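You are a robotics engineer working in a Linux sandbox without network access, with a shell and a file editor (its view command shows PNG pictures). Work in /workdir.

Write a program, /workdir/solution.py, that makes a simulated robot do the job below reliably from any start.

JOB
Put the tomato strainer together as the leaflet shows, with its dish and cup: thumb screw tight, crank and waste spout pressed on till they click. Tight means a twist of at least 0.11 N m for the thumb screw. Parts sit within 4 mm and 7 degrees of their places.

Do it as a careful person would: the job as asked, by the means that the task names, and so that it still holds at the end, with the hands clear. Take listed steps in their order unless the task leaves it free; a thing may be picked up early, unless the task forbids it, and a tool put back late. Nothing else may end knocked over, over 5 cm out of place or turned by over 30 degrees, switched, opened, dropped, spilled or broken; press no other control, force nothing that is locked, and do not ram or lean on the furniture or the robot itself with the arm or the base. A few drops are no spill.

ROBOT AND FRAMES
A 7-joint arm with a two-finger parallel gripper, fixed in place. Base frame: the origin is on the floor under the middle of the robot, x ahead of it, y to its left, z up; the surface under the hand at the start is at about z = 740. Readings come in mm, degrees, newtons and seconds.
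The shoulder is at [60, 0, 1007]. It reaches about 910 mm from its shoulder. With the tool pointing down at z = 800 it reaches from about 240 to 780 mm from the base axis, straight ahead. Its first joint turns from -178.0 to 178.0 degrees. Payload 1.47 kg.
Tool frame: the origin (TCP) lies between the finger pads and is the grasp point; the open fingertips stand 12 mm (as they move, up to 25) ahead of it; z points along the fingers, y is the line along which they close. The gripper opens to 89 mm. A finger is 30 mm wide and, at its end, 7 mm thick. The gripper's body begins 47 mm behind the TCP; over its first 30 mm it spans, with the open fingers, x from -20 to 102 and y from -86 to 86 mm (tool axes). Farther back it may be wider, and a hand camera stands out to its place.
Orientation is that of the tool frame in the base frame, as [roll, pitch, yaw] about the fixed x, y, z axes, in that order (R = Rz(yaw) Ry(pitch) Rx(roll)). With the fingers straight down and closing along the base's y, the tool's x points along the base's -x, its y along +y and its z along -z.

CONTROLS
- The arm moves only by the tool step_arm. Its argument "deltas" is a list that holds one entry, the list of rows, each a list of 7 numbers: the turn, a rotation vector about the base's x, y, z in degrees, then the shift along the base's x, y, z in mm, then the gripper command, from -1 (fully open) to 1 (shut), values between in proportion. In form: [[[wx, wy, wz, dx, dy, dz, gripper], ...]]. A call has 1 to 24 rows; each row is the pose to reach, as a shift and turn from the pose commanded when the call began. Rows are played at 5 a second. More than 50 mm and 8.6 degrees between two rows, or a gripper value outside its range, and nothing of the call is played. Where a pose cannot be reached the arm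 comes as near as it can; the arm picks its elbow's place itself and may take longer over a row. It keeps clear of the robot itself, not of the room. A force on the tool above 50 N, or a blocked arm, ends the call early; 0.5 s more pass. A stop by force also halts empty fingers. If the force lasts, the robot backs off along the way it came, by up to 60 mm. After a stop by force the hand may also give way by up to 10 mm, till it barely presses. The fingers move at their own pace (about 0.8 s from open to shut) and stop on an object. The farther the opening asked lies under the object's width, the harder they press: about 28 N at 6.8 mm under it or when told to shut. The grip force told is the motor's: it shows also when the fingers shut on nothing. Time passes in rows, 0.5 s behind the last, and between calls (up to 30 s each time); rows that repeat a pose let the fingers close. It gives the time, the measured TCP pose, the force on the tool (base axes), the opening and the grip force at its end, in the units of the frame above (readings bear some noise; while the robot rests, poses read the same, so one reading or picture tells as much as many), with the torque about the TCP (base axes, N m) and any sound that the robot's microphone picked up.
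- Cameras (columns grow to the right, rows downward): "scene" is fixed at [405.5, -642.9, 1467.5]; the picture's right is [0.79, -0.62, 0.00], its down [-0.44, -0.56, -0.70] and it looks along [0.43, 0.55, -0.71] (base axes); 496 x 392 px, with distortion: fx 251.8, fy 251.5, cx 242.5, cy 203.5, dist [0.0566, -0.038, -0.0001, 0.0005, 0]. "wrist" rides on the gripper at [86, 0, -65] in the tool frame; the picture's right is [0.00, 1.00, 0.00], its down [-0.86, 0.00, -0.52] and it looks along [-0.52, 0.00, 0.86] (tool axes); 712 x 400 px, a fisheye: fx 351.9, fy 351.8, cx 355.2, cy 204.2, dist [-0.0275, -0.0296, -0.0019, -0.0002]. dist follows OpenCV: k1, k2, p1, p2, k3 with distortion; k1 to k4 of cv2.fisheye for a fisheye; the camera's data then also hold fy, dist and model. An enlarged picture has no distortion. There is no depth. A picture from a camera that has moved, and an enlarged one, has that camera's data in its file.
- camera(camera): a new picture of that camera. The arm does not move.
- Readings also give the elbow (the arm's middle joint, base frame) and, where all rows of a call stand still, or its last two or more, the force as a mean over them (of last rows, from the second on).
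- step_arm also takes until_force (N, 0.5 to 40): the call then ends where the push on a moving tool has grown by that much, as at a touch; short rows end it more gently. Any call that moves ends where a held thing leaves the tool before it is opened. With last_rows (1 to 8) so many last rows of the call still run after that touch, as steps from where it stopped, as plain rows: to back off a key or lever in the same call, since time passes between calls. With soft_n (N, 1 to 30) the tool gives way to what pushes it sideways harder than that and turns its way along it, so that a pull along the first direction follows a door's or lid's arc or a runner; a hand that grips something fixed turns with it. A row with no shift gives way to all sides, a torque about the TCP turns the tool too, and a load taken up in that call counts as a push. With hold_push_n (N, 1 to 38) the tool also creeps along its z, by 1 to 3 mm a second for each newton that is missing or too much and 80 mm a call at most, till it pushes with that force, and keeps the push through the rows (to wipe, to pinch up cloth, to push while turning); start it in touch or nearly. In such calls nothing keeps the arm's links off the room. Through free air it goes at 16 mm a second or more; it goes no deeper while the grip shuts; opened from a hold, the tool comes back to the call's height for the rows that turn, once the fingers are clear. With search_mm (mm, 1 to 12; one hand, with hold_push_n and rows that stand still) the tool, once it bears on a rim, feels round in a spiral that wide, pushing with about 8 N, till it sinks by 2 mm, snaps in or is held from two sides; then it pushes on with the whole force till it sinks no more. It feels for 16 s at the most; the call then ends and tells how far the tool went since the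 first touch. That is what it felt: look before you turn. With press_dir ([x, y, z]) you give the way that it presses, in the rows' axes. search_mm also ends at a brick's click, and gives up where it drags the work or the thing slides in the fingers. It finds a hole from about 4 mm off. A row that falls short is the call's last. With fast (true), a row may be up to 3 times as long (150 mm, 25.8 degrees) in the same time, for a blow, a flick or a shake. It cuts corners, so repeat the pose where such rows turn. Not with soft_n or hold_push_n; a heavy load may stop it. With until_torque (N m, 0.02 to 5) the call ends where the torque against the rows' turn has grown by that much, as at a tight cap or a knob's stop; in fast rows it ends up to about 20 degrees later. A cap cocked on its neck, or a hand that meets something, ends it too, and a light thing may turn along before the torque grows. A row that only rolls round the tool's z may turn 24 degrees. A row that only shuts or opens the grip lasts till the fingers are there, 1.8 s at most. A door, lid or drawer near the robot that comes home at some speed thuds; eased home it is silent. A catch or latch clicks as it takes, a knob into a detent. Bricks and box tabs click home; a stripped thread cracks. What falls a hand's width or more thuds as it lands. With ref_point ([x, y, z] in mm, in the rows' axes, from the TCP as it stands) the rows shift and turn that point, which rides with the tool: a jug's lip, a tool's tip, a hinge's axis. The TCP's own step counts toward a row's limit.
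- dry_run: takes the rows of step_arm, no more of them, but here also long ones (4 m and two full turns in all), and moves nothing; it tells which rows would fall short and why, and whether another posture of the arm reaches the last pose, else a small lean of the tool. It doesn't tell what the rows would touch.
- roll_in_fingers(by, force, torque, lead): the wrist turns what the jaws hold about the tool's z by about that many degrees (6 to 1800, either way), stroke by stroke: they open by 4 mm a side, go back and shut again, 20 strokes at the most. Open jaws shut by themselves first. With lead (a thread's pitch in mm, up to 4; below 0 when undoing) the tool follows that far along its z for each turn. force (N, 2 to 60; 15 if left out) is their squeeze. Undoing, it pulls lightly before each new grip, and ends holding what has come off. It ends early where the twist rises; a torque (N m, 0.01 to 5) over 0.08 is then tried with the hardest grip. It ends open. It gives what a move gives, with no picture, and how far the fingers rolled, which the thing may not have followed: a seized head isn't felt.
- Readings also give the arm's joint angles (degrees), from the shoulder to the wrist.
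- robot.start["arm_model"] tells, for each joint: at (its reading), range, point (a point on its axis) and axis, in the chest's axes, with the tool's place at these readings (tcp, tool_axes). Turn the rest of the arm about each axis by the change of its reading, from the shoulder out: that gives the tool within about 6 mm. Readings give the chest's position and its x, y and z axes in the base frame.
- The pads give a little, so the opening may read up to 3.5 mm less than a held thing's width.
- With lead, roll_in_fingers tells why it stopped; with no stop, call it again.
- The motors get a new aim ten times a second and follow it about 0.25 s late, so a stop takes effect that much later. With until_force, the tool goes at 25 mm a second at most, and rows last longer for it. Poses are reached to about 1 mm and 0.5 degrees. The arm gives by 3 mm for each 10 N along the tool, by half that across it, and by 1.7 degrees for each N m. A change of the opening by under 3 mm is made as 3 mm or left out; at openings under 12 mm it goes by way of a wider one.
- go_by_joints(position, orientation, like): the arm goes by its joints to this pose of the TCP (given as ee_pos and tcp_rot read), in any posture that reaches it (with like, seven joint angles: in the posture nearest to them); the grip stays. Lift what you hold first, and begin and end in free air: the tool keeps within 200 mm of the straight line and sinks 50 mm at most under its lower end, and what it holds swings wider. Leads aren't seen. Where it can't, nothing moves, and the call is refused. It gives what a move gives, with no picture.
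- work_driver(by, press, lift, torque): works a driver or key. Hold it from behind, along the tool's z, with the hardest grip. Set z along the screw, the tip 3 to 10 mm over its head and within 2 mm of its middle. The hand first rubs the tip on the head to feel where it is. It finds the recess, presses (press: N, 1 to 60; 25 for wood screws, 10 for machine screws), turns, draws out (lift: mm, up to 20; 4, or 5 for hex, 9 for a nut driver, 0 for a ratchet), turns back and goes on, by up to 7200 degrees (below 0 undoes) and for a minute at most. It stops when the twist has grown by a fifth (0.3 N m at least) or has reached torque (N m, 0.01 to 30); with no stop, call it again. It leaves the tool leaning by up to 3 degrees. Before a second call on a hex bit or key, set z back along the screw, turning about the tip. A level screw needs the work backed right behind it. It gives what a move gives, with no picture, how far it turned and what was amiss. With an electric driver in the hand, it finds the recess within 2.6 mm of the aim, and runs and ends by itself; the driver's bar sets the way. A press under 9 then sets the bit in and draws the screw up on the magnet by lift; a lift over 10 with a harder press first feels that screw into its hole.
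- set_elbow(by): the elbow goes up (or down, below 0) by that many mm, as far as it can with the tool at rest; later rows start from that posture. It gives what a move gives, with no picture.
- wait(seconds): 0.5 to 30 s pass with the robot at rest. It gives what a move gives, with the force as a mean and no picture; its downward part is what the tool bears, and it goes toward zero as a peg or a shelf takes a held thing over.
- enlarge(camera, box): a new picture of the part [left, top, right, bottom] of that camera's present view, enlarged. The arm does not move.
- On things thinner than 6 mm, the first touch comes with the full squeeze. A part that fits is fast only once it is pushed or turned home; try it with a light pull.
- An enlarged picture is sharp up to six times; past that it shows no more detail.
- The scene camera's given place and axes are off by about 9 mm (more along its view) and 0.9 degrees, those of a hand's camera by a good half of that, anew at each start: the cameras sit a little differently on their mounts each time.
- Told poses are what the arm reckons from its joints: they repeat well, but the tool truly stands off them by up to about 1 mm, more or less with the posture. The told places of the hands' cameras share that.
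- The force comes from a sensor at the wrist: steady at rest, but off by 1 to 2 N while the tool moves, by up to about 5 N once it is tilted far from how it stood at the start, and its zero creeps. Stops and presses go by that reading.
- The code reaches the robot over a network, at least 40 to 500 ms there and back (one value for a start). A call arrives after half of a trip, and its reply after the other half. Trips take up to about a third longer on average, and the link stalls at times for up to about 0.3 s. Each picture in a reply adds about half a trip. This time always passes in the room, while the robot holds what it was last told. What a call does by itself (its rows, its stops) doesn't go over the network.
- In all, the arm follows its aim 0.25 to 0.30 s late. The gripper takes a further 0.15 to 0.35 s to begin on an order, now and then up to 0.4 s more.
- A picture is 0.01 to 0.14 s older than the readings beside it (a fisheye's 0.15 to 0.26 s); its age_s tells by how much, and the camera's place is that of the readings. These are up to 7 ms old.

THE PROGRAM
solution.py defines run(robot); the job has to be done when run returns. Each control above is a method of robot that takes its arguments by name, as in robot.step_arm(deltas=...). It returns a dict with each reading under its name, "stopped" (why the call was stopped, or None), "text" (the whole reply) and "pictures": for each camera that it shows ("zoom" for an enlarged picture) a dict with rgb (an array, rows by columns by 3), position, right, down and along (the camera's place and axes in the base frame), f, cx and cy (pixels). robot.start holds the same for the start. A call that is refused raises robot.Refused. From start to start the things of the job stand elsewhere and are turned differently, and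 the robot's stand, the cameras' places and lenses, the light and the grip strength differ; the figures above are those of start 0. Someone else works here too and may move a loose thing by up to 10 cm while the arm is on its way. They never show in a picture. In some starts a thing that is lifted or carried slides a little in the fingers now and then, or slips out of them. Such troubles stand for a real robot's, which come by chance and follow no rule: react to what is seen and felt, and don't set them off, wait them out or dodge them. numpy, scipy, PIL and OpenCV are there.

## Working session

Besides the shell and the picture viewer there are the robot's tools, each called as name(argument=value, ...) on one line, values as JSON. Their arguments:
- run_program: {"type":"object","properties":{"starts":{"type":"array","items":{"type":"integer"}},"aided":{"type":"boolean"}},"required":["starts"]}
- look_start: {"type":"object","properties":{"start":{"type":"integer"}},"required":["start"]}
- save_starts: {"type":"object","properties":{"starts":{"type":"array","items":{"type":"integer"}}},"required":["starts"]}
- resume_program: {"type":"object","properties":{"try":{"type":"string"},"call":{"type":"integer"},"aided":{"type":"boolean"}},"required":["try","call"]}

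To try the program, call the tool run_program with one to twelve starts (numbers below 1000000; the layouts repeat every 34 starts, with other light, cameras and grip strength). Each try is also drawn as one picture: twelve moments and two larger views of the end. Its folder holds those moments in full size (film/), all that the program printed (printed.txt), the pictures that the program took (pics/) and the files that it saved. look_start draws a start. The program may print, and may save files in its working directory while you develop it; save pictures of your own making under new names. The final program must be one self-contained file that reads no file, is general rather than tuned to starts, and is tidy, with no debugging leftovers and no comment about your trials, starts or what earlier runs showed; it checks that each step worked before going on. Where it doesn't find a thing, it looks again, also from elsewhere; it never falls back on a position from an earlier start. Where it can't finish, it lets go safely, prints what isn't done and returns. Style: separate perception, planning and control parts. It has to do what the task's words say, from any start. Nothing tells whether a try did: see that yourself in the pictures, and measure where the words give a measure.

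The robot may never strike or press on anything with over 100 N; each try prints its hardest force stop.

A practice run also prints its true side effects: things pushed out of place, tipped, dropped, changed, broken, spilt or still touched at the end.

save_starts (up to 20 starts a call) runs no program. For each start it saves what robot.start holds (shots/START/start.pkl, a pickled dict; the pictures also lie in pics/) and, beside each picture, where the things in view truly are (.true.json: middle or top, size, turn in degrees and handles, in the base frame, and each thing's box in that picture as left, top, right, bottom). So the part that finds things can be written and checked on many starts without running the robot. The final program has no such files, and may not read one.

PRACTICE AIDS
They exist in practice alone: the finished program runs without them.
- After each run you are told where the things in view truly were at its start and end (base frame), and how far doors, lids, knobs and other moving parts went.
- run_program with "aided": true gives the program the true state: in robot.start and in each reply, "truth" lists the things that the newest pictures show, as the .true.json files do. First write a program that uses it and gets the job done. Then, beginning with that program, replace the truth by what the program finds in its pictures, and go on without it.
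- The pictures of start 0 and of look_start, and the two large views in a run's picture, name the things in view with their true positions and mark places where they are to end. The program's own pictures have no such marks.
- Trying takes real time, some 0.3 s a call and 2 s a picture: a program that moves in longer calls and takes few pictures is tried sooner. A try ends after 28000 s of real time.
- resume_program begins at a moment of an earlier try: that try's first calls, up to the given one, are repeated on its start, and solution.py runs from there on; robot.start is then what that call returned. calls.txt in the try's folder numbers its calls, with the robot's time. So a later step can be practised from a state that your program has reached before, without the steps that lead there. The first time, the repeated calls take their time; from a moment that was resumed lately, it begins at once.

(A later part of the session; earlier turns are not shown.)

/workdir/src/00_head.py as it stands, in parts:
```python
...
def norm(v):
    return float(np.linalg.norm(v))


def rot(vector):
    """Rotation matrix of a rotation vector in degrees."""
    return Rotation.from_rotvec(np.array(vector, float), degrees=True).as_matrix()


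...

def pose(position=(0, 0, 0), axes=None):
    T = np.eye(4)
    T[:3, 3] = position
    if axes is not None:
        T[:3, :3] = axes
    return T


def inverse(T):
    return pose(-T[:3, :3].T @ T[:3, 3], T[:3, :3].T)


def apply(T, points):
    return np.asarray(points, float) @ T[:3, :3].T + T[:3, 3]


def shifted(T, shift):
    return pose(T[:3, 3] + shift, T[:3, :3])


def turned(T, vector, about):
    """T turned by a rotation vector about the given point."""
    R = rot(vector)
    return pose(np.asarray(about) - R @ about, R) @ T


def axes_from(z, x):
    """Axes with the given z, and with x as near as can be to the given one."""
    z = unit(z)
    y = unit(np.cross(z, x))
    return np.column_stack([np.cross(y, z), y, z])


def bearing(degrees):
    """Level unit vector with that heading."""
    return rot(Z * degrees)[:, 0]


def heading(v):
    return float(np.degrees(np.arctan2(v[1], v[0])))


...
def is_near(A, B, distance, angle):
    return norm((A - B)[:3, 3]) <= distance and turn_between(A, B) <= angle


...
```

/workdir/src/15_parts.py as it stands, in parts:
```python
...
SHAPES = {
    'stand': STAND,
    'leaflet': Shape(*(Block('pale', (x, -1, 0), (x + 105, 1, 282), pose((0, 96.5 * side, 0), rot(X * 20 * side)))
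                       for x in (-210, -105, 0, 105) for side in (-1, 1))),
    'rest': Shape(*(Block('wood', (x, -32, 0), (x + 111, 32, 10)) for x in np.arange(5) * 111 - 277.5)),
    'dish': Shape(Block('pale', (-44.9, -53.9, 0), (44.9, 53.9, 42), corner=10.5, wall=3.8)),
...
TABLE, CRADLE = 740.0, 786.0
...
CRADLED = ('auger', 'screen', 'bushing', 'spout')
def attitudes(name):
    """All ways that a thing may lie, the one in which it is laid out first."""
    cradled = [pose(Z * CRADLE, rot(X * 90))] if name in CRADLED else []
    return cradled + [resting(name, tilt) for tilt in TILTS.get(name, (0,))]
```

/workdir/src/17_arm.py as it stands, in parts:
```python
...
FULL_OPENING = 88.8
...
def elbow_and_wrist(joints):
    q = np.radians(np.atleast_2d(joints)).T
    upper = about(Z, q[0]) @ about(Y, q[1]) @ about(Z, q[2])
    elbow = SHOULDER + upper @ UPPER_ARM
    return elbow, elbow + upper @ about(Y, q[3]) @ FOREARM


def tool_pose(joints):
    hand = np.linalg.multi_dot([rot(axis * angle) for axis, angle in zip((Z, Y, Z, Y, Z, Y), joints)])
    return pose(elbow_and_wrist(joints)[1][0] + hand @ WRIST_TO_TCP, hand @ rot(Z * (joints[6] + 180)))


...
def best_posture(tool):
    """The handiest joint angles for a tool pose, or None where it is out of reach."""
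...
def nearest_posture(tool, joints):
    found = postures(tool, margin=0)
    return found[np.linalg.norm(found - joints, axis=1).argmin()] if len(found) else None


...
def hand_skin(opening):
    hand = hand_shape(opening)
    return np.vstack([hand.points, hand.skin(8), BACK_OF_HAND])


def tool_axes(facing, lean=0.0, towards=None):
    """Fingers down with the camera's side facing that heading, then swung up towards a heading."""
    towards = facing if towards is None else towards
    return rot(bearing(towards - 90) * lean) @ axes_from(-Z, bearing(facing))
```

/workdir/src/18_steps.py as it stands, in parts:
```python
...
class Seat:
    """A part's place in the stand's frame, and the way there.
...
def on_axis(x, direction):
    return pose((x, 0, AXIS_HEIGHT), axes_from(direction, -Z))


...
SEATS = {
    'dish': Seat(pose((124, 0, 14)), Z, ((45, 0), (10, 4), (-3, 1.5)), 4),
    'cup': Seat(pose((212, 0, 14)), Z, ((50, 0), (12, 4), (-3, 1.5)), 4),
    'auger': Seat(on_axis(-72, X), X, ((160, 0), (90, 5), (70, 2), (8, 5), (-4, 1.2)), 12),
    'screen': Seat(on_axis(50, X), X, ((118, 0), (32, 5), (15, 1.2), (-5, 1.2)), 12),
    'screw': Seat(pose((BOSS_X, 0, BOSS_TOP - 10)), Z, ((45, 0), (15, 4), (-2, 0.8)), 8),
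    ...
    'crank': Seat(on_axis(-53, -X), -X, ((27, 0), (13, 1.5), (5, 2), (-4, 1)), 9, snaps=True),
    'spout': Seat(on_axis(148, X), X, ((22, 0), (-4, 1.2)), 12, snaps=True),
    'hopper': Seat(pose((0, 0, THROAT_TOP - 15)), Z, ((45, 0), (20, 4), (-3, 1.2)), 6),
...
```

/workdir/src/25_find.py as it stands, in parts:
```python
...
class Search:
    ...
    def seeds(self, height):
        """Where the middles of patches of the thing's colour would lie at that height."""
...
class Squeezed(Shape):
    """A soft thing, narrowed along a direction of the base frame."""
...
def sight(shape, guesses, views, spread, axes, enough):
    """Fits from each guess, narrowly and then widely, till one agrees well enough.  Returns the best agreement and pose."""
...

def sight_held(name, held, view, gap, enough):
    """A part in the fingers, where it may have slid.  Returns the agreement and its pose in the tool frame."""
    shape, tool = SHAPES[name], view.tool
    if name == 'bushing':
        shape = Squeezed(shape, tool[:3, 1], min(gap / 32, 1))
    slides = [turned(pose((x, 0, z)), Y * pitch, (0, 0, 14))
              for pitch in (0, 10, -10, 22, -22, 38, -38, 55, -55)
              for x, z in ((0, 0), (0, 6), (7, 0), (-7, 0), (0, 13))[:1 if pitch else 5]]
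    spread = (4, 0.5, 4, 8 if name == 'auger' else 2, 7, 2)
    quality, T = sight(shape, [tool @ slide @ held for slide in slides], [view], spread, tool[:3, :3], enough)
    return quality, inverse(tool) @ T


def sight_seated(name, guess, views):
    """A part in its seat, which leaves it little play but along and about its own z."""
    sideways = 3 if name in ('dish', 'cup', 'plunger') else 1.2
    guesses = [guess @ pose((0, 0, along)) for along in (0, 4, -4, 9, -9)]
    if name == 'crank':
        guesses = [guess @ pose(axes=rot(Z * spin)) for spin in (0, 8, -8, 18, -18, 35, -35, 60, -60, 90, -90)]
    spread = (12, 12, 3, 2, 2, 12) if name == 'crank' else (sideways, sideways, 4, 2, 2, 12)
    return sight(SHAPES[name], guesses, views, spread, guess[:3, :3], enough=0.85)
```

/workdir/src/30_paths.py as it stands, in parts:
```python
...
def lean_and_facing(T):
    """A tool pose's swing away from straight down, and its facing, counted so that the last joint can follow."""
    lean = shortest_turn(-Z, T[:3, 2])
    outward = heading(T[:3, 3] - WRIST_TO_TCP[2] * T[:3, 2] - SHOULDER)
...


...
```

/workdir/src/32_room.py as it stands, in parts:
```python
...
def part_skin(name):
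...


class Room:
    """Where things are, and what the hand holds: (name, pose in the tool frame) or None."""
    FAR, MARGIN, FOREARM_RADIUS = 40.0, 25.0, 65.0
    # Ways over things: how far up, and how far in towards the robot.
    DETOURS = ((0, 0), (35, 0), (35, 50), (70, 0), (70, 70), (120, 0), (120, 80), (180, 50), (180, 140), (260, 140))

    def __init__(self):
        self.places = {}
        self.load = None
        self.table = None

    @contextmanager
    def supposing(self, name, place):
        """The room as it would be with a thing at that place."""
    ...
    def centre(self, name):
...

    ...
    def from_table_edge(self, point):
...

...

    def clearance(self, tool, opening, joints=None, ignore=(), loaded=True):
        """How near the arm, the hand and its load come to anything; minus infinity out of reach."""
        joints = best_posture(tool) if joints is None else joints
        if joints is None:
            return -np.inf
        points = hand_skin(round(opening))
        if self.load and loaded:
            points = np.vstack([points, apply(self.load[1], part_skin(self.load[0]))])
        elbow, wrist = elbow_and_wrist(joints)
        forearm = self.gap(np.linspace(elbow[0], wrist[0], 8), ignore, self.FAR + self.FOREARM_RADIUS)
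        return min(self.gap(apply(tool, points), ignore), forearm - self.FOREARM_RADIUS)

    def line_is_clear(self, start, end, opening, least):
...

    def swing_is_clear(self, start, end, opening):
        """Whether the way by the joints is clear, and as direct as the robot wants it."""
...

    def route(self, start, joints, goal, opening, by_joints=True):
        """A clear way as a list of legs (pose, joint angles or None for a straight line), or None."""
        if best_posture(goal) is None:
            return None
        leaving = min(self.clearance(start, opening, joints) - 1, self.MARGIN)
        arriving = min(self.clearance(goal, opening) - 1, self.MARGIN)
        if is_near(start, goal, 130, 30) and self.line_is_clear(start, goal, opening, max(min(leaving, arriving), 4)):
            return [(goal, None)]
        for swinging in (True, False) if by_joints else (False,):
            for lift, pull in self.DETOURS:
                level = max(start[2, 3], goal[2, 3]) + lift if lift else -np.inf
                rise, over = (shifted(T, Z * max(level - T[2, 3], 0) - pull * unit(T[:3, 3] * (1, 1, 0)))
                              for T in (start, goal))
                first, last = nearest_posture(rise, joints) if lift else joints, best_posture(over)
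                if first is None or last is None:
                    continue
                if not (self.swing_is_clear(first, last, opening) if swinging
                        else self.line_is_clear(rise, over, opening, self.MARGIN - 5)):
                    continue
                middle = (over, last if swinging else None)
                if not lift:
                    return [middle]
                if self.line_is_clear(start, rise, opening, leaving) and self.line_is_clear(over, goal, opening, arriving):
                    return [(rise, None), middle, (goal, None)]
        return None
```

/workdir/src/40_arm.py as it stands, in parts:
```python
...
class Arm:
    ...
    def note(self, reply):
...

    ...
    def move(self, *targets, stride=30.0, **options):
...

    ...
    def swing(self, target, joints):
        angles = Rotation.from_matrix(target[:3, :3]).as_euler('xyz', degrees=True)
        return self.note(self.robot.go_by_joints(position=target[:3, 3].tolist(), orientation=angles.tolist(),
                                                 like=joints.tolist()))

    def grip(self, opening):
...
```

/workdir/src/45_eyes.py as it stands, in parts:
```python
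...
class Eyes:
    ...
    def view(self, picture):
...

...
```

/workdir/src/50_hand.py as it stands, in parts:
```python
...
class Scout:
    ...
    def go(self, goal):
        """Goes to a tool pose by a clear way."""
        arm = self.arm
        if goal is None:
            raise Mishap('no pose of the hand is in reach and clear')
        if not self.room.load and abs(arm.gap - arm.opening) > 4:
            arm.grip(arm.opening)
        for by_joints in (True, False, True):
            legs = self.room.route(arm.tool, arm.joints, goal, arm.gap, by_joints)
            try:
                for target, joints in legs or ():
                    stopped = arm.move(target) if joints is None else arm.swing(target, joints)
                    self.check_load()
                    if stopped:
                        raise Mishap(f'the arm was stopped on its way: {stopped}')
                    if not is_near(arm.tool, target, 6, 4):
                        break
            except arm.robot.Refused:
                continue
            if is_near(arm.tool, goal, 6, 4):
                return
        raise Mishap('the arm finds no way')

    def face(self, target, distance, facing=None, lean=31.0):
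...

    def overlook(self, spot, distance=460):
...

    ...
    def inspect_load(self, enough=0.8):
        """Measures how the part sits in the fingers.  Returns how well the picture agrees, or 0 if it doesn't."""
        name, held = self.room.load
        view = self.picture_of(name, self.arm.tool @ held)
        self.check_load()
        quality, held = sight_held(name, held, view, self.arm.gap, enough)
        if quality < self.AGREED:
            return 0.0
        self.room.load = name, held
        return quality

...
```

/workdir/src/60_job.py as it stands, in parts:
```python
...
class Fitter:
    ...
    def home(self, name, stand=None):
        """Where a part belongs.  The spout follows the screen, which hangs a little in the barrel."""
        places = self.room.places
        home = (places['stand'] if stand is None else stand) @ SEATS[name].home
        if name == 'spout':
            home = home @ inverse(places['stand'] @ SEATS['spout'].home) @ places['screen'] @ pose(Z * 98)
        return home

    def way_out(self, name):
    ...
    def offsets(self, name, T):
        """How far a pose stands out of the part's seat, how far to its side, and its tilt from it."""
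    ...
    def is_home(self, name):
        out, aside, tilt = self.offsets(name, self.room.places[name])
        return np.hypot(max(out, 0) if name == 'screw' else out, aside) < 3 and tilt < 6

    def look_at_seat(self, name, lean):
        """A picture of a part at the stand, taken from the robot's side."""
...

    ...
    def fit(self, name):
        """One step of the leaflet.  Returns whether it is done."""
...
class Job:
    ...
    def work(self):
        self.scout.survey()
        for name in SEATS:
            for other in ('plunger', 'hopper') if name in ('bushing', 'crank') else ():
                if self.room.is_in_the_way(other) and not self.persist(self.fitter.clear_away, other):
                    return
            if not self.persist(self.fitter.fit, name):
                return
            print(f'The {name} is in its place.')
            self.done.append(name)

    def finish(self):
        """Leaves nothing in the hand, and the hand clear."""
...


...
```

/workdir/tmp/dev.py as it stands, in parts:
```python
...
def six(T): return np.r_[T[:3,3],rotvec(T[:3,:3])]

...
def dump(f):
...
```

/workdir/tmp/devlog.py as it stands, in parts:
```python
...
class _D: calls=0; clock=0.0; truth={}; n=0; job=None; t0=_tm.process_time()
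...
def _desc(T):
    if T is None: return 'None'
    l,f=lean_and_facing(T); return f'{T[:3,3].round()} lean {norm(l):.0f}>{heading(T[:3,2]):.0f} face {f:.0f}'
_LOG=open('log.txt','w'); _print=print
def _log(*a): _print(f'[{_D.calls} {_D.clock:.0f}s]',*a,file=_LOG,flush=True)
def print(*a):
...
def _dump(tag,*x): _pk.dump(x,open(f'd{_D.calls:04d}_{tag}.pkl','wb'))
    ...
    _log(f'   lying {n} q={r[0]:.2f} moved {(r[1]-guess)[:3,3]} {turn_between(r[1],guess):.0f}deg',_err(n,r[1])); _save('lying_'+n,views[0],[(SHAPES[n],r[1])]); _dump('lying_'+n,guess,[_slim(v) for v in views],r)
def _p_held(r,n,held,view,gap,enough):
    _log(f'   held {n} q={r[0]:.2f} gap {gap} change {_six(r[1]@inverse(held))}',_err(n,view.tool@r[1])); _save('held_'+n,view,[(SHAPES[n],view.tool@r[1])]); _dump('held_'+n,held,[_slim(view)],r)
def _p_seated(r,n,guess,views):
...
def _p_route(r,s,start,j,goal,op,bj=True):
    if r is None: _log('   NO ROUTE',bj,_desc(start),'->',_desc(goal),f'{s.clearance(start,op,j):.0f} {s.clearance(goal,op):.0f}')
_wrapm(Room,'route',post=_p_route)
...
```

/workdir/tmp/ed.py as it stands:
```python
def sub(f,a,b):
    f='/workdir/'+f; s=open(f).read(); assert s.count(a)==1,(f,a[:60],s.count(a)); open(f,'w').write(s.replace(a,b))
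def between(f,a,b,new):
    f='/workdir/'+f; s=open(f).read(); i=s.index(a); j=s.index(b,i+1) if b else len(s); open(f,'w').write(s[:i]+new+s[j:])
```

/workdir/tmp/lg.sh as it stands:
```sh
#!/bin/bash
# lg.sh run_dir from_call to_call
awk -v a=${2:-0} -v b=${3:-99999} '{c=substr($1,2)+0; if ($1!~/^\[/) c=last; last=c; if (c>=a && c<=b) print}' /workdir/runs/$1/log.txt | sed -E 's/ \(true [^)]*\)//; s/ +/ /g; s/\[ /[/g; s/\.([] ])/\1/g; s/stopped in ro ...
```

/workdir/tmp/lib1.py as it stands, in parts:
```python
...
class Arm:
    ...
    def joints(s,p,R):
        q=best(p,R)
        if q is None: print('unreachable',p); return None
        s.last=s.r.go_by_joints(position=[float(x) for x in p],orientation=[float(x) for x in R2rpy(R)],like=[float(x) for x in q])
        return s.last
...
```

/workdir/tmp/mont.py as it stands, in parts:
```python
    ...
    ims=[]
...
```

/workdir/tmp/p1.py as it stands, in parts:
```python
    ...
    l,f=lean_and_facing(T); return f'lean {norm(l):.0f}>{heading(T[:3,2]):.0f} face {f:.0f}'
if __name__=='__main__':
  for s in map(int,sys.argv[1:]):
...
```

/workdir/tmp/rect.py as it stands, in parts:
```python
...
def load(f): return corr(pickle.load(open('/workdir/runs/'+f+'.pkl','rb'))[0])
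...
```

View /workdir/runs/022_start0/film.png

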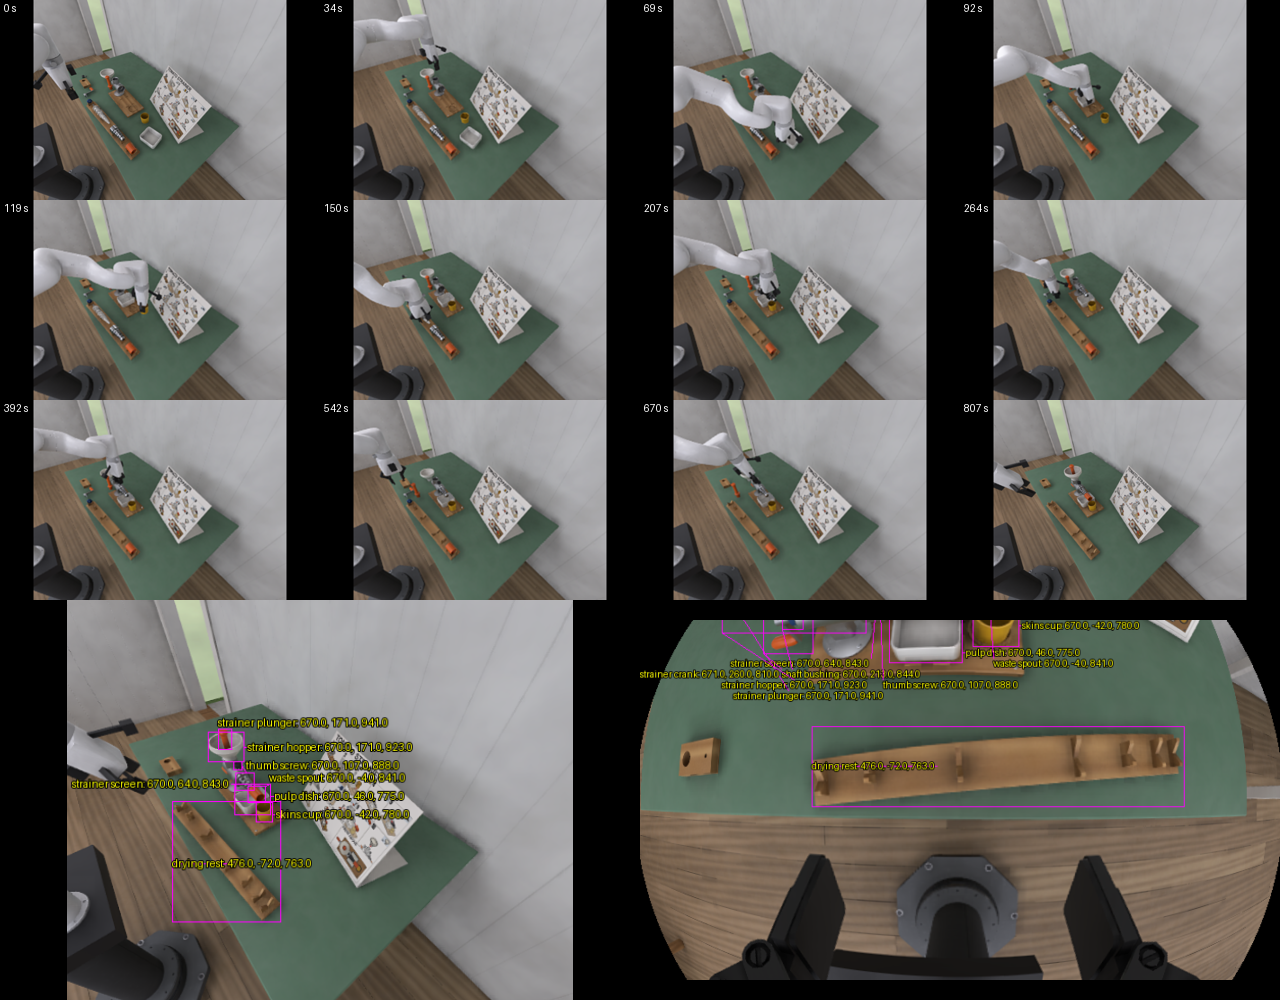

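```bash
cd /workdir; cat > tmp/e1.py <<'E'
from ed import *
sub('src/32_room.py','''    # Ways over things: how far up, and how far in towards the robot.
    DETOURS = ((0, 0), (35, 0), (35, 50), (70, 0), (70, 70), (120, 0), (120, 80), (180, 50), (180, 140), (260, 140))
''','''    # Longer ways lead over the tallest loose part, wherever it may have been moved.
    HEADROOM = 150.0
    # Steps aside while the hand rises: how far, and the heading, counted from the way to the robot.
    SIDESTEPS = ((0, 0), (50, 0), (50, 90), (50, -90), (60, 180), (130, 0), (100, 45), (100, -45), (130, 180), (220, 0))
''')
sub('src/32_room.py','''    def clearance(self, tool, opening, joints=None, ignore=(), loaded=True):
        """How near the arm, the hand and its load come to anything; minus infinity out of reach."""
        joints = best_posture(tool) if joints is None else joints
        if joints is None:
            return -np.inf
        points = hand_skin(round(opening))
        if self.load and loaded:
            points = np.vstack([points, apply(self.load[1], part_skin(self.load[0]))])
        elbow, wrist = elbow_and_wrist(joints)
        forearm = self.gap(np.linspace(elbow[0], wrist[0], 8), ignore, self.FAR + self.FOREARM_RADIUS)
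        return min(self.gap(apply(tool, points), ignore), forearm - self.FOREARM_RADIUS)
''','''    def hand_points(self, tool, opening, loaded=True):
        points = hand_skin(round(opening))
        if self.load and loaded:
            points = np.vstack([points, apply(self.load[1], part_skin(self.load[0]))])
        return apply(tool, points)

    def clearance(self, tool, opening, joints=None, ignore=(), loaded=True):
        """How near the arm, the hand and its load come to anything; minus infinity out of reach."""
        joints = best_posture(tool) if joints is None else joints
        if joints is None:
            return -np.inf
        elbow, wrist = elbow_and_wrist(joints)
        forearm = self.gap(np.linspace(elbow[0], wrist[0], 8), ignore, self.FAR + self.FOREARM_RADIUS)
        return min(self.gap(self.hand_points(tool, opening, loaded), ignore), forearm - self.FOREARM_RADIUS)
''')
between('src/32_room.py','    def route(self',None,'''    def exit(self, end, level, opening, least):
        """A pose in free air, at that level or above, that a clear line joins with the given one; or None."""
        inward = heading(-end[:3, 3])
        for far, turn in self.SIDESTEPS:
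            T = shifted(end, Z * max(level - end[2, 3], 0) + far * bearing(inward + turn))
            if self.clearance(T, opening) >= self.MARGIN and self.line_is_clear(end, T, opening, least):
                return T
        return None

    def crossing(self, stations, joints, opening, swinging):
        """The legs that join some poses in free air, all by the joints or all straight; or None."""
        if not swinging:
            clear = all(self.line_is_clear(a, b, opening, self.MARGIN - 5) for a, b in zip(stations, stations[1:]))
            return [(T, None) for T in stations[1:]] if clear else None
        angles = [nearest_posture(stations[0], joints)] + [best_posture(T) for T in stations[1:]]
        clear = angles[0] is not None and all(self.swing_is_clear(a, b, opening) for a, b in zip(angles, angles[1:]))
        return list(zip(stations[1:], angles[1:])) if clear else None

    def route(self, start, joints, goal, opening, by_joints=True):
        """A clear way as a list of legs (pose, joint angles or None for a straight line), or None."""
        if best_posture(goal) is None:
            return None
        ends = start, goal
        least = [min(gap - 1, 0.7 * gap, self.MARGIN)
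                 for gap in (self.clearance(start, opening, joints), self.clearance(goal, opening))]
        if is_near(start, goal, 130, 30) and self.line_is_clear(start, goal, opening, max(min(least), 4)):
            return [(goal, None)]
        safe = [T[2, 3] + max(TABLE + self.HEADROOM - self.hand_points(T, opening)[:, 2].min(), 0) for T in ends]
        levels = [safe] + [[max(safe) + lift] * 2 for lift in (0, 40, 90, 160)] + [[T[2, 3] + 35 for T in ends]]
        exit_of = lru_cache(None)(lambda i, level: self.exit(ends[i], level, opening, least[i]))
        middle = heading((start + goal)[:3, 3])
        hub = pose(bearing(middle) * 500 + Z * 1150, tool_axes(middle, 15))
        for swinging, via, level in product((True, False) if by_joints else (False,), ([], [hub]), levels):
            rise, over = exit_of(0, level[0]), exit_of(1, level[1])
            legs = None if rise is None or over is None else self.crossing([rise, *via, over], joints, opening, swinging)
            if legs:
                return [(rise, None), *legs, (goal, None)]
        return None


''')
sub('src/50_hand.py','''                for target, joints in legs or ():
                    stopped =''','''                for target, joints in legs or ():
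                    if joints is None and is_near(arm.tool, target, 1.5, 1):
                        continue
                    stopped =''')
sub('src/00_head.py','''def pose(position''','''def roll_pitch_yaw(matrix):
    yaw = heading(matrix[:, 0])
    pitch = float(np.degrees(np.arctan2(-matrix[2, 0], np.hypot(*matrix[:2, 0]))))
    return [heading((rot(Y * -pitch) @ rot(Z * -yaw) @ matrix)[1:, 1]), pitch, yaw]


def pose(position''')
sub('src/40_arm.py','''        angles = Rotation.from_matrix(target[:3, :3]).as_euler('xyz', degrees=True)
        return self.note(self.robot.go_by_joints(position=target[:3, 3].tolist(), orientation=angles.tolist(),
                                                 like=joints.tolist()))
''','''        return self.note(self.robot.go_by_joints(position=target[:3, 3].tolist(),
                                                 orientation=roll_pitch_yaw(target[:3, :3]), like=joints.tolist()))
''')
between('src/25_find.py','def sight_held(','def sight_seated','''def sight_held(name, held, view, enough):
    """A part in the fingers, where it may have slid.  Returns the agreement and its pose in the tool frame."""
    tool, shapes = view.tool, [SHAPES[name]]
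    if name == 'bushing':
        shapes = [Squeezed(SHAPES[name], tool[:3, 1], share) for share in (0.92, 0.94, 0.96, 0.98)]
    slides = [turned(pose((x, 0, z)), Y * pitch, (0, 0, 14))
              for pitch in (0, 10, -10, 22, -22, 38, -38, 55, -55)
              for x, z in ((0, 0), (0, 6), (7, 0), (-7, 0), (0, 13))[:1 if pitch else 5]]
    guesses, spread = [tool @ slide @ held for slide in slides], (4, 0.5, 4, 8 if name == 'auger' else 2, 7, 2)
    fits = [sight(shape, guesses, [view], spread, tool[:3, :3], enough) for shape in shapes]
    quality, T = max(fits, key=lambda fit: fit[0] - 0.03 * min(norm((fit[1] - guesses[0])[:3, 3]), 5))
    return quality, inverse(tool) @ T


''')
sub('src/50_hand.py','sight_held(name, held, view, self.arm.gap, enough)','sight_held(name, held, view, enough)')
sub('tmp/devlog.py','''def _p_held(r,n,held,view,gap,enough):
''','''def _p_held(r,n,held,view,enough):
    gap=_D.job.arm.gap
''')
sub('tmp/devlog.py','''    if r is None: _log('   NO ROUTE',''','''    if r is None: _dump('noroute',s.places,s.load,s.table,start,j,goal,op,bj); _log('   NO ROUTE',''')
sub('src/60_job.py','''        home = (places['stand'] if stand is None else stand) @ SEATS[name].home
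        if name == 'spout':
            home = home @ inverse(places['stand'] @ SEATS['spout'].home) @ places['screen'] @ pose(Z * 98)
        return home
''','''        home = places['stand'] @ SEATS[name].home
        if name == 'spout':
            home = places['screen'] @ pose(Z * apply(inverse(places['screen']), home[:3, 3])[2])
        return home if stand is None else stand @ inverse(places['stand']) @ home
''')
sub('src/18_steps.py',"'spout': Seat(on_axis(148, X), X, ((22, 0), (-4, 1.2))","'spout': Seat(on_axis(149, X), X, ((22, 0), (-4, 1.2))")
sub('src/60_job.py','''        out, aside, tilt = self.offsets(name, self.room.places[name])
        return np.hypot(max(out, 0) if name == 'screw' else out, aside) < 3 and tilt < 6
''','''        """Whether a part is in its seat.  One that has clicked on hangs from what it sits on, and may sag."""
        out, aside, tilt = self.offsets(name, self.room.places[name])
        return np.hypot(max(out, 0) if name == 'screw' else out, aside) < (6 if SEATS[name].snaps else 3) and tilt < 6
''')
E
cd tmp; python3 e1.py; cat > b2.py <<'E'
from dev import *
for f in sorted(glob.glob('/workdir/runs/022_*/d*_held_bushing.pkl')):
    held,vs,r=dump(f); t=time.time(); q,h=sight_held('bushing',held,vs[0],0.8)
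    print(f[14:32],'q %.2f'%q,six(h@inverse(held)),'%.1fs'%(time.time()-t))
for R in [rot(np.random.randn(3)*100) for _ in range(3)]+[tool_axes(30,90),tool_axes(0,90),tool_axes(10,0)]:
    print(np.abs(Rotation.from_euler('xyz',roll_pitch_yaw(R),degrees=True).as_matrix()-R).max())
E
python3 b2.py
```

```text
022_start0/d0221_h q 0.89 [-0.07 -0.04  0.48 -0.32  0.01  0.05] 0.1s
022_start0/d0229_h q 0.91 [-0.18 -0.02  0.14 -0.08  0.01  0.06] 0.1s
022_start1/d0197_h q 0.92 [ 0.12  0.03  0.31 -0.16 -0.28 -0.14] 0.1s
022_start1/d0203_h q 0.94 [-0.17 -0.06  0.14 -0.05  0.08 -0.08] 0.2s
022_start2/d0199_h q 0.91 [ 0.24 -0.25  0.17 -0.21 -0.11  0.01] 0.1s
022_start2/d0205_h q 0.90 [ 0.75 -0.02 -0.38 -0.08 -0.4   0.05] 0.1s
022_start3/d0219_h q 0.94 [ 0.33  0.23  0.28  0.17 -0.03  0.29] 0.1s
022_start3/d0240_h q 0.90 [ 0.18  0.37 -0.09  0.14  0.2   0.09] 0.5s
022_start3/d0255_h q 0.92 [0.09 0.17 0.07 0.09 0.21 0.13] 0.4s
022_start3/d0296_h q 0.93 [-0.57  0.19  0.15 -0.09  0.16  0.11] 0.1s
022_start3/d0302_h q 0.93 [-0.98  0.07  0.74  0.23  0.46  0.12] 0.1s
022_start7/d0218_h q 0.87 [-0.24 -0.05  0.23 -0.29  0.26 -0.06] 0.1s
022_start7/d0224_h q 0.92 [-0.49 -0.09  0.41 -0.16  0.17  0.02] 0.1s
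3.3306690738754696e-16
2.220446049250313e-16
2.220446049250313e-16
2.4780741986961426e-16
3.3306690738754696e-16
1.2246467991473535e-16
```

```bash
cd /workdir; cat > tmp/sim.py <<'E'
# kinematic dry run of the whole job: python3 sim.py mode seeds...   (mode: plain | moved | dropped)
from dev import *
import builtins
MOUNT0=pose((86.3,0,-64.6),axes_from((-.5166,0,.8562),Y))
START=pickle.load(open('/workdir/shots/0/start.pkl','rb'))
def layouts():
    L={}
    for f in sorted(glob.glob('/workdir/runs/*/d*_survey.pkl')):
        s=int(f.split('_start')[1].split('/')[0])%34; c=f'/workdir/tmp/lay2_{s}.pkl'
        if not os.path.exists(c):
            vs,P,_=pickle.load(open(f,'rb')); st=sorted(glob.glob(os.path.dirname(f)+'/s*_dish.state'))
            if not st: continue
            d=pickle.load(open(st[0],'rb')); pickle.dump((d['places'],d['table']),open(c,'wb'))
        L[s]=pickle.load(open(c,'rb'))
    return L
class FakeRobot:
    start=START
    class Refused(Exception): pass
def desc(T):
    l,f=lean_and_facing(T); return f'{T[:3,3].round()} lean {norm(l):.0f}>{heading(T[:3,2]):.0f} face {f:.0f}'
class SimArm(Arm):
    def __init__(s,robot):
        s.robot=robot; s.opening=FULL_OPENING; s.heard=''; s.q=np.array(START['joint angles'],float); s.T=tool_pose(s.q); s.g=FULL_OPENING; s.width=None; s.notes=[]; s.lines=0
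    tool=property(lambda s:s.T); joints=property(lambda s:s.q); gap=property(lambda s:s.g); force=property(lambda s:np.zeros(3))
    is_holding=property(lambda s:s.g>s.opening+1)
    def rest(s,seconds=0): pass
    def follow(s,poses,**o):
        for T in poses:
            q=nearest_posture(T,s.q)
            if q is None: s.notes.append('unreachable '+desc(T)); return 'unreachable'
            s.T,s.q=T,q
        s.g=max(s.opening,s.width or 0)
    def swing(s,T,q): s.T,s.q=T,q
    def roll(s,*a): return 'twist'
Arm=SimArm
def patch(job,log):
    f,sc,room,arm=job.fitter,job.scout,job.room,job.arm
    sc.inspect=lambda n:None; sc.inspect_load=lambda enough=0:0.9; sc.stand_from_here=lambda near:room.places['stand']
    sc.picture_of=lambda *a:None; sc.eyes.wide=lambda:None; sc.eyes.mount=MOUNT0
    f.measure=lambda n,v:True
    seen=f.is_seated
    def is_seated(n):
        for lean in (65,20): f.look_at_seat(n,lean)
        return f.is_home(n)
    f.is_seated=is_seated
    def push(n,tool): return not arm.move(tool)
    f.push_home=push
    g0=f.planner.grasp
    def grasp(n,place,home,near=None,regrip=True):
        r=g0(n,place,home,near,regrip)
        if regrip and r[1]: arm.width=r[1][0].width; job.last=r
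        return r
    f.planner.grasp=grasp
    lg=f.let_go
    def let_go(): lg(); arm.width=None
    f.let_go=let_go
    def search(n,near): raise SystemExit(f'LOST {n}')
    sc.search=search
    r0=room.route
    def route(start,j,goal,op,bj=True):
        t=time.time(); r=r0(start,j,goal,op,bj)
        if r is None:
            log.append(f'NO ROUTE {bj} {desc(start)} -> {desc(goal)} {room.clearance(start,op,j):.0f} {room.clearance(goal,op):.0f} load {room.load and room.load[0]}')
            pickle.dump((room.places,room.load,room.table,start,j,goal,op,bj),open('/workdir/tmp/noroute.pkl','wb'))
        elif len(r)>1: job.stats[(len(r)-2,r[1][1] is not None)]=job.stats.get((len(r)-2,r[1][1] is not None),0)+1
        return r
    room.route=route; job.stats={}
    def survey():
        for spot in sc.SURVEY: sc.overlook(spot)
        stand=room.places['stand']; ahead=heading(stand[:3,1])
        for target,distance,facing,lean in CAL: sc.face(apply(stand,target),distance,ahead+facing,lean)
    sc.survey=survey
CAL=(((-10,0,110),260,90,10),((20,0,120),230,0,0),((90,0,30),400,0,31),((30,0,120),260,0,55),((50,0,110),250,-90,0))
def disturb(room,name,rng,anyhow,far=100):
    T0=room.places.pop(name); c0=apply(T0,SHAPES[name].centre)
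    for _ in range(500):
        ways=attitudes(name)[name in CRADLED:]
        way=ways[rng.integers(len(ways))] if anyhow else ways[0]
        T=turned(way,Z*rng.uniform(0,360),(0,0,0)); c=c0+bearing(rng.uniform(0,360))*rng.uniform(30,far)
        T=shifted(T,(c-apply(T,SHAPES[name].centre))*(1,1,0)); pts=apply(T,part_skin(name))
        if room.gap(pts,('table',))>(1 if anyhow else 10) and min(room.from_table_edge(p) for p in pts[::15])>20: room.places[name]=T; return True
    room.places[name]=T0; return False
def play(L,mode,seed,only=None):
    global print
    keys=sorted(L); s=keys[seed%len(keys)]; rng=np.random.default_rng(seed); log=[]
    job=Job(FakeRobot()); room=job.room; room.places={k:v.copy() for k,v in L[s][0].items()}; room.table=L[s][1]; patch(job,log)
    print=lambda m:log.append(m) if 'is in its place' not in m else None
    if mode!='plain':
        p0=job.persist; did=set()
        def persist(action,n):
            if n not in did and action.__name__=='fit' and (mode=='dropped' or n not in CRADLED) and (only is None or n in only):
                did.add(n); disturb(room,n,rng,mode=='dropped'); T=room.places[n]; job.now=f'{n} at {room.centre(n).round()} z {T[:3,2].round(2)}'
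                k=len(log)
                try: ok=p0(action,n)
                except SystemExit as e: log.append(str(e)); ok=False
                if not ok:
                    log[k:]=['FAIL '+job.now+': '+' | '.join(dict.fromkeys(log[k:]))[:330]]
                    room.load=None; job.arm.width=None; room.places[n]=job.fitter.home(n); job.arm.T=pose((450,0,1100),tool_axes(0)); job.arm.q=best_posture(job.arm.T)
                else: log[k:]=[f'({n} x{len(log)-k})'] if len(log)>k else []
                return True
            return p0(action,n)
        job.persist=persist
    t=time.time()
    try: job.work(); job.finish()
    except (Mishap,SystemExit) as e: log.append(f'STOP {e}')
    builtins.print(f'seed {seed} layout {s} done {len(job.done)} {time.time()-t:.0f}s {job.stats}',*[m for m in log if m[0]=='('],flush=True)
    for m in dict.fromkeys(log+job.arm.notes):
        if m[0]!='(': builtins.print('    ',m,flush=True)
if __name__=='__main__':
    L=layouts(); only=os.environ.get('ONLY'); 
    for seed in sys.argv[2:]: play(L,sys.argv[1],int(seed),only and only.split(','))
E
cd tmp; (timeout 560 python3 sim.py plain 0 1 2 > s0.txt 2>&1 &  timeout 560 python3 sim.py plain 3 4 > s1.txt 2>&1; wait); cat s0.txt s1.txt
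```

```text
Traceback (most recent call last):
  File "/workdir/tmp/sim.py", line 110, in <module>
    L=layouts(); only=os.environ.get('ONLY');
  File "/workdir/tmp/sim.py", line 13, in layouts
    d=pickle.load(open(st[0],'rb')); pickle.dump((d['places'],d['table']),open(c,'wb'))
                                                              ~^^^^^^^^^
KeyError: 'table'
Traceback (most recent call last):
  File "/workdir/tmp/sim.py", line 110, in <module>
    L=layouts(); only=os.environ.get('ONLY');
  File "/workdir/tmp/sim.py", line 13, in layouts
    d=pickle.load(open(st[0],'rb')); pickle.dump((d['places'],d['table']),open(c,'wb'))
                                                              ~^^^^^^^^^
KeyError: 'table'
```

```bash
cd /workdir/tmp; rm -f lay2_*.pkl; sed -i "s#glob.glob('/workdir/runs/\*/d\*_survey.pkl')):#f for f in glob.glob('/workdir/runs/*/d*_survey.pkl') if f[14:17]>='022'):#" sim.py; (timeout 560 python3 sim.py plain 0 1 2 > s0.txt 2>&1 &  sleep 5; timeout 550 python3 sim.py plain 3 4 > s1.txt 2>&1; wait); cat s0.txt s1.txt
```

```text
Traceback (most recent call last):
  File "/workdir/tmp/sim.py", line 111, in <module>
    for seed in sys.argv[2:]: play(L,sys.argv[1],int(seed),only and only.split(','))
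                              ~~~~^^^^^^^^^^^^^^^^^^^^^^^^^^^^^^^^^^^^^^^^^^^^^^^^^^
  File "/workdir/tmp/sim.py", line 104, in play
    try: job.work(); job.finish()
         ~~~~~~~~^^
  File "/workdir/src/60_job.py", line 282, in work
    self.scout.survey()
    ~~~~~~~~~~~~~~~~~^^
  File "/workdir/tmp/sim.py", line 69, in survey
    for spot in sc.SURVEY: sc.overlook(spot)
                           ~~~~~~~~~~~^^^^^^
  File "/workdir/src/50_hand.py", line 64, in overlook
    self.face(np.array([*spot[:2], TABLE]), distance, facing=heading(spot) / 3)
    ~~~~~~~~~^^^^^^^^^^^^^^^^^^^^^^^^^^^^^^^^^^^^^^^^^^^^^^^^^^^^^^^^^^^^^^^^^^
  File "/workdir/src/50_hand.py", line 61, in face
    self.go(self.planner.vantage(self.eyes.mount, target, distance, facing, lean))
    ~~~~~~~^^^^^^^^^^^^^^^^^^^^^^^^^^^^^^^^^^^^^^^^^^^^^^^^^^^^^^^^^^^^^^^^^^^^^^^
  File "/workdir/src/50_hand.py", line 48, in go
    stopped = arm.move(target) if joints is None else arm.swing(target, joints)
                                                      ~~~~~~~~~^^^^^^^^^^^^^^^^
  File "/workdir/src/40_arm.py", line 69, in swing
    return self.note(self.robot.go_by_joints(position=target[:3, 3].tolist(),
                     ^^^^^^^^^^^^^^^^^^^^^^^
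AttributeError: 'FakeRobot' object has no attribute 'go_by_joints'
Traceback (most recent call last):
  File "/workdir/tmp/sim.py", line 111, in <module>
    for seed in sys.argv[2:]: play(L,sys.argv[1],int(seed),only and only.split(','))
                              ~~~~^^^^^^^^^^^^^^^^^^^^^^^^^^^^^^^^^^^^^^^^^^^^^^^^^^
  File "/workdir/tmp/sim.py", line 104, in play
    try: job.work(); job.finish()
         ~~~~~~~~^^
  File "/workdir/src/60_job.py", line 282, in work
    self.scout.survey()
    ~~~~~~~~~~~~~~~~~^^
  File "/workdir/tmp/sim.py", line 69, in survey
    for spot in sc.SURVEY: sc.overlook(spot)
                           ~~~~~~~~~~~^^^^^^
  File "/workdir/src/50_hand.py", line 64, in overlook
    self.face(np.array([*spot[:2], TABLE]), distance, facing=heading(spot) / 3)
    ~~~~~~~~~^^^^^^^^^^^^^^^^^^^^^^^^^^^^^^^^^^^^^^^^^^^^^^^^^^^^^^^^^^^^^^^^^^
  File "/workdir/src/50_hand.py", line 61, in face
    self.go(self.planner.vantage(self.eyes.mount, target, distance, facing, lean))
    ~~~~~~~^^^^^^^^^^^^^^^^^^^^^^^^^^^^^^^^^^^^^^^^^^^^^^^^^^^^^^^^^^^^^^^^^^^^^^^
  File "/workdir/src/50_hand.py", line 48, in go
    stopped = arm.move(target) if joints is None else arm.swing(target, joints)
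                                                      ~~~~~~~~~^^^^^^^^^^^^^^^^
  File "/workdir/src/40_arm.py", line 69, in swing
    return self.note(self.robot.go_by_joints(position=target[:3, 3].tolist(),
                     ^^^^^^^^^^^^^^^^^^^^^^^
AttributeError: 'FakeRobot' object has no attribute 'go_by_joints'
```

```bash
cd /workdir/tmp; sed -i 's/^Arm=SimArm/import dev; dev.Arm=SimArm/; s/^    global print$//; s/^    print=lambda m/    dev.print=lambda m/' sim.py; export OMP_NUM_THREADS=1; (timeout 560 python3 sim.py plain 0 1 2 > s0.txt 2>&1 &  timeout 550 python3 sim.py plain 3 4 > s1.txt 2>&1; wait); tail -n 20 s0.txt s1.txt
```

```text
==> s0.txt <==
seed 0 layout 0 done 4 39s {(1, True): 28}
     Trying again: the screw is not yet where it should be.
seed 1 layout 1 done 10 19s {(1, True): 50, (2, True): 1}
seed 2 layout 2 done 10 13s {(1, True): 51, (2, True): 1}

==> s1.txt <==
seed 3 layout 3 done 4 47s {(1, True): 25, (2, True): 2}
     Trying again: the screw is not yet where it should be.
seed 4 layout 7 done 4 30s {(1, True): 28}
     Trying again: the screw is not yet where it should be.
```

```bash
cd /workdir/tmp; python3 - <<'E'
from ed import *
sub('tmp/sim.py',"    def let_go(): lg(); arm.width=None\n","""    def let_go():
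        n=room.load[0]; lg(); arm.width=None; low=apply(room.places[n],SHAPES[n].points)[:,2].min()
        if low<TABLE: room.places[n]=shifted(room.places[n],Z*(TABLE-low))
""")
E
export OMP_NUM_THREADS=1; (timeout 560 python3 sim.py plain 0 3 4 > s0.txt 2>&1 &  timeout 550 python3 sim.py moved 0 1 2 3 4 5 6 7 8 9 > s1.txt 2>&1; wait); tail -n 40 s0.txt s1.txt
```

```text
==> s0.txt <==
seed 0 layout 0 done 10 23s {(1, True): 45, (1, False): 7}
     Trying again: the screw is not yet where it should be.
seed 3 layout 3 done 10 19s {(1, True): 51, (2, True): 4}
     Trying again: the screw is not yet where it should be.
seed 4 layout 7 done 8 18s {(1, True): 46, (2, True): 1}
     Trying again: the screw is not yet where it should be.
     NO ROUTE True [745.  74. 879.] lean 0>0 face -21 -> [ 685.   65. 1019.] lean 0>-85 face 15 11 30 load hopper
     NO ROUTE False [745.  74. 879.] lean 0>0 face -21 -> [ 685.   65. 1019.] lean 0>-85 face 15 11 30 load hopper
     Trying again: the arm finds no way.

==> s1.txt <==
seed 0 layout 0 done 10 22s {(1, True): 36, (2, True): 1, (1, False): 15} (crank x1)
seed 1 layout 1 done 10 12s {(1, True): 47}
     FAIL crank at [500. 236. 751.] z [-0.88 -0.48  0.  ]: Trying again: there is no way to grip the crank. | LOST crank
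seed 2 layout 2 done 10 10s {(1, True): 49, (1, False): 3}
seed 3 layout 3 done 10 15s {(1, True): 50, (2, True): 5} (screw x1)
seed 4 layout 7 done 10 15s {(1, True): 49} (screw x1)
     FAIL crank at [583. 274. 751.] z [-0.73 -0.68  0.  ]: Trying again: there is no way to grip the crank. | LOST crank
seed 5 layout 0 done 10 31s {(1, True): 37, (1, False): 15} (screw x1)
seed 6 layout 1 done 10 23s {(1, True): 51, (2, True): 2} (screw x1)
seed 7 layout 2 done 10 24s {(1, True): 54} (screw x1) (crank x1)
seed 8 layout 3 done 10 24s {(1, True): 48, (2, True): 5} (screw x1)
seed 9 layout 7 done 10 20s {(1, True): 52, (2, True): 1}
```

```bash
cd /workdir/tmp; cat > r1.py <<'E'
from sim import *
room=Room(); room.places,room.load,room.table,start,j,goal,op,bj=pickle.load(open(sys.argv[1] if len(sys.argv)>1 else 'noroute.pkl','rb'))
for n in room.places: print(n,room.centre(n).round(),end='; ')
print()
if room.load: print('load at',apply(start@room.load[1],SHAPES[room.load[0]].centre),apply(goal@room.load[1],SHAPES[room.load[0]].centre))
def each(T):
    P=room.hand_points(T,op); return {n:round(g) for n in room.places if (g:=room.gap(P,['table']+[o for o in room.places if o!=n]))<39}
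for E in (start,goal):
    print(desc(E))
    for dz in (0,20,40,60,90,120,160,200,260): T=shifted(E,Z*dz); print('  ',dz,round(max(room.clearance(T,op),-999)),each(T))
E
python3 r1.py
```

```text
stand [670.  20. 818.]; rest [482. -98. 745.]; block [501. 422. 752.]; leaflet [1101.  -56.  873.]; dish [670.  -5. 775.]; cup [670. -93. 781.]; auger [670.  78. 845.]; screen [670.  14. 845.]; screw [670.  56. 888.]; plunger [625. 350. 804.]; bushing [670. 161. 845.]; crank [670. 208. 811.]; spout [670. -55. 845.]; 
load at [765.33 126.34 829.  ] [670.16 119.52 969.16]
[745.  74. 879.] lean 0>0 face -21
   0 11 {'stand': 11, 'auger': 20, 'screen': 33, 'screw': 32, 'bushing': 29, 'crank': 38}
   20 13 {'stand': 13, 'auger': 28, 'bushing': 36}
   40 13 {'stand': 13}
   60 22 {'stand': 22}
   90 -999 {}
   120 -999 {}
   160 -999 {}
   200 -999 {}
   260 -999 {}
[ 685.   65. 1019.] lean 0>-85 face 15
   0 30 {'stand': 30, 'screw': 38}
   20 40 {}
   40 40 {}
   60 40 {}
   90 -999 {}
   120 -999 {}
   160 -999 {}
   200 -999 {}
   260 -999 {}
```

```bash
cd /workdir; W=200 tmp/lg.sh 022_start7 | awk '/STEP fit crank/{p=1} /STEP fit spout/{p=0} p' | cut -c1-170 | head -30; grep -h "lying crank" runs/022_start7/log.txt | head -3 | cut -c1-200; python3 - <<'E'
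import json
d=json.load(open('/workdir/shots/7/pics/000_scene.true.json'))
print([t for t in d['things'] if 'crank' in t['name']])
E
```

```text
[230 605s] STEP fit crank cpu 39
[230 605s] grasp crank cost 16 #10 [486 278 767] lean 0>71 face -19
[236 616s] lying crank q=0.05 moved [1.2 2.3 -0.1] 2deg err [-59 63.5 -0.1]
[236 616s] lying crank q=0.04 moved [3.4 -6.7 -0 ] 7deg err [-97.3 43.3 -0 ]
[236 616s] PRINT Trying again: the crank is not where it was.
[236 616s] search crank [489.7 292.5 751 ]
[250 639s] lying crank q=0.87 moved [-0.2 0.3 -0 ] 1deg err [-0.2 -0.5 0 ]
[250 639s] lying crank q=0.87 moved [0.1 -0.2 -0 ] 1deg err [-0.2 -0.5 0 ]
[250 639s] lying crank q=0.45 moved [2.6 2.4 0.2] 2deg err [64.4 -21.4 0.2]
[250 639s] lying crank q=0.58 moved [-0.3 0.6 -1.2] 1deg err [-0.3 -0.8 -0.7]
[250 639s] lying crank q=0.71 moved [-0.2 0.1 -1 ] 1deg err [-0.2 -0.6 -0.2]
[250 639s] anyhow crank q=0.87 z [0.3, 0.95, -0.0] err [-0.2 -0.5 0 ]
[250 639s] confirm crank [505.7 208.2 751 ] True
[250 639s] grasp crank cost 22 #10 [545 218 767] lean 0>-40 face -18
[256 654s] lying crank q=0.92 moved [0.2 -0.2 0.5] 0deg err [-0.1 -0.6 0.4]
[256 654s] grasp crank cost 23 #10 [546 218 767] lean 0>-87 face -17
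[260 664s] took crank gap 6.7 27.8
[262 666s] held crank q=0.82 gap 6.7 change [-0.4 0.1 0.8 0.8 -0.3 0.5] err [0 0.5 -0.4]
[267 673s] stand from here [-0.3 0.3 -0.1]
[270 677s] held crank q=0.84 gap 6.7 change [0 0.1 0 0.2 0 0.2] err [-0 0.6 0.2]
[271 684s] step_arm None ['heard: snap'] F [-0.3 3.8 -2 ] gap 6.7
[272 685s] push crank True short by -0.6 [706 194 862] lean 1>-91 face 0 F [0.2 6.5 -2.9] gap 6.7 j [15 48 4 64 -4 68 18]
[277 700s] seated crank q=0.95 offsets [0.7 1.6 0.6] in stand [-53.7 0.4 103.6] err [-0.3 -0.1 -0.2]
[277 700s] hang crank 4.6
[285 719s] PRINT The crank is in its place.
[236 616s]    lying crank q=0.05 moved [ 1.2  2.3 -0.1] 2deg err [-59.   63.5  -0.1] (true [549.0, 233.0, 751.0] 162.0/90)
[236 616s]    lying crank q=0.04 moved [ 3.4 -6.7 -0. ] 7deg err [-97.3  43.3  -0. ] (true [549.0, 233.0, 751.0] 162.0/90)
[250 639s]    lying crank q=0.87 moved [-0.2  0.3 -0. ] 1deg err [-0.2 -0.5  0. ] (true [549.0, 233.0, 751.0] 162.0/90)
[{'name': 'strainer crank', 'centre': [489.0, 292.0, 751.0], 'size': [90.0, 22.0, 72.0], 'yaw': 161.0, 'tilt': 90, 'foot_top_z': [740.0, 762.0], 'box': [92, 184, 120, 202]}]
```

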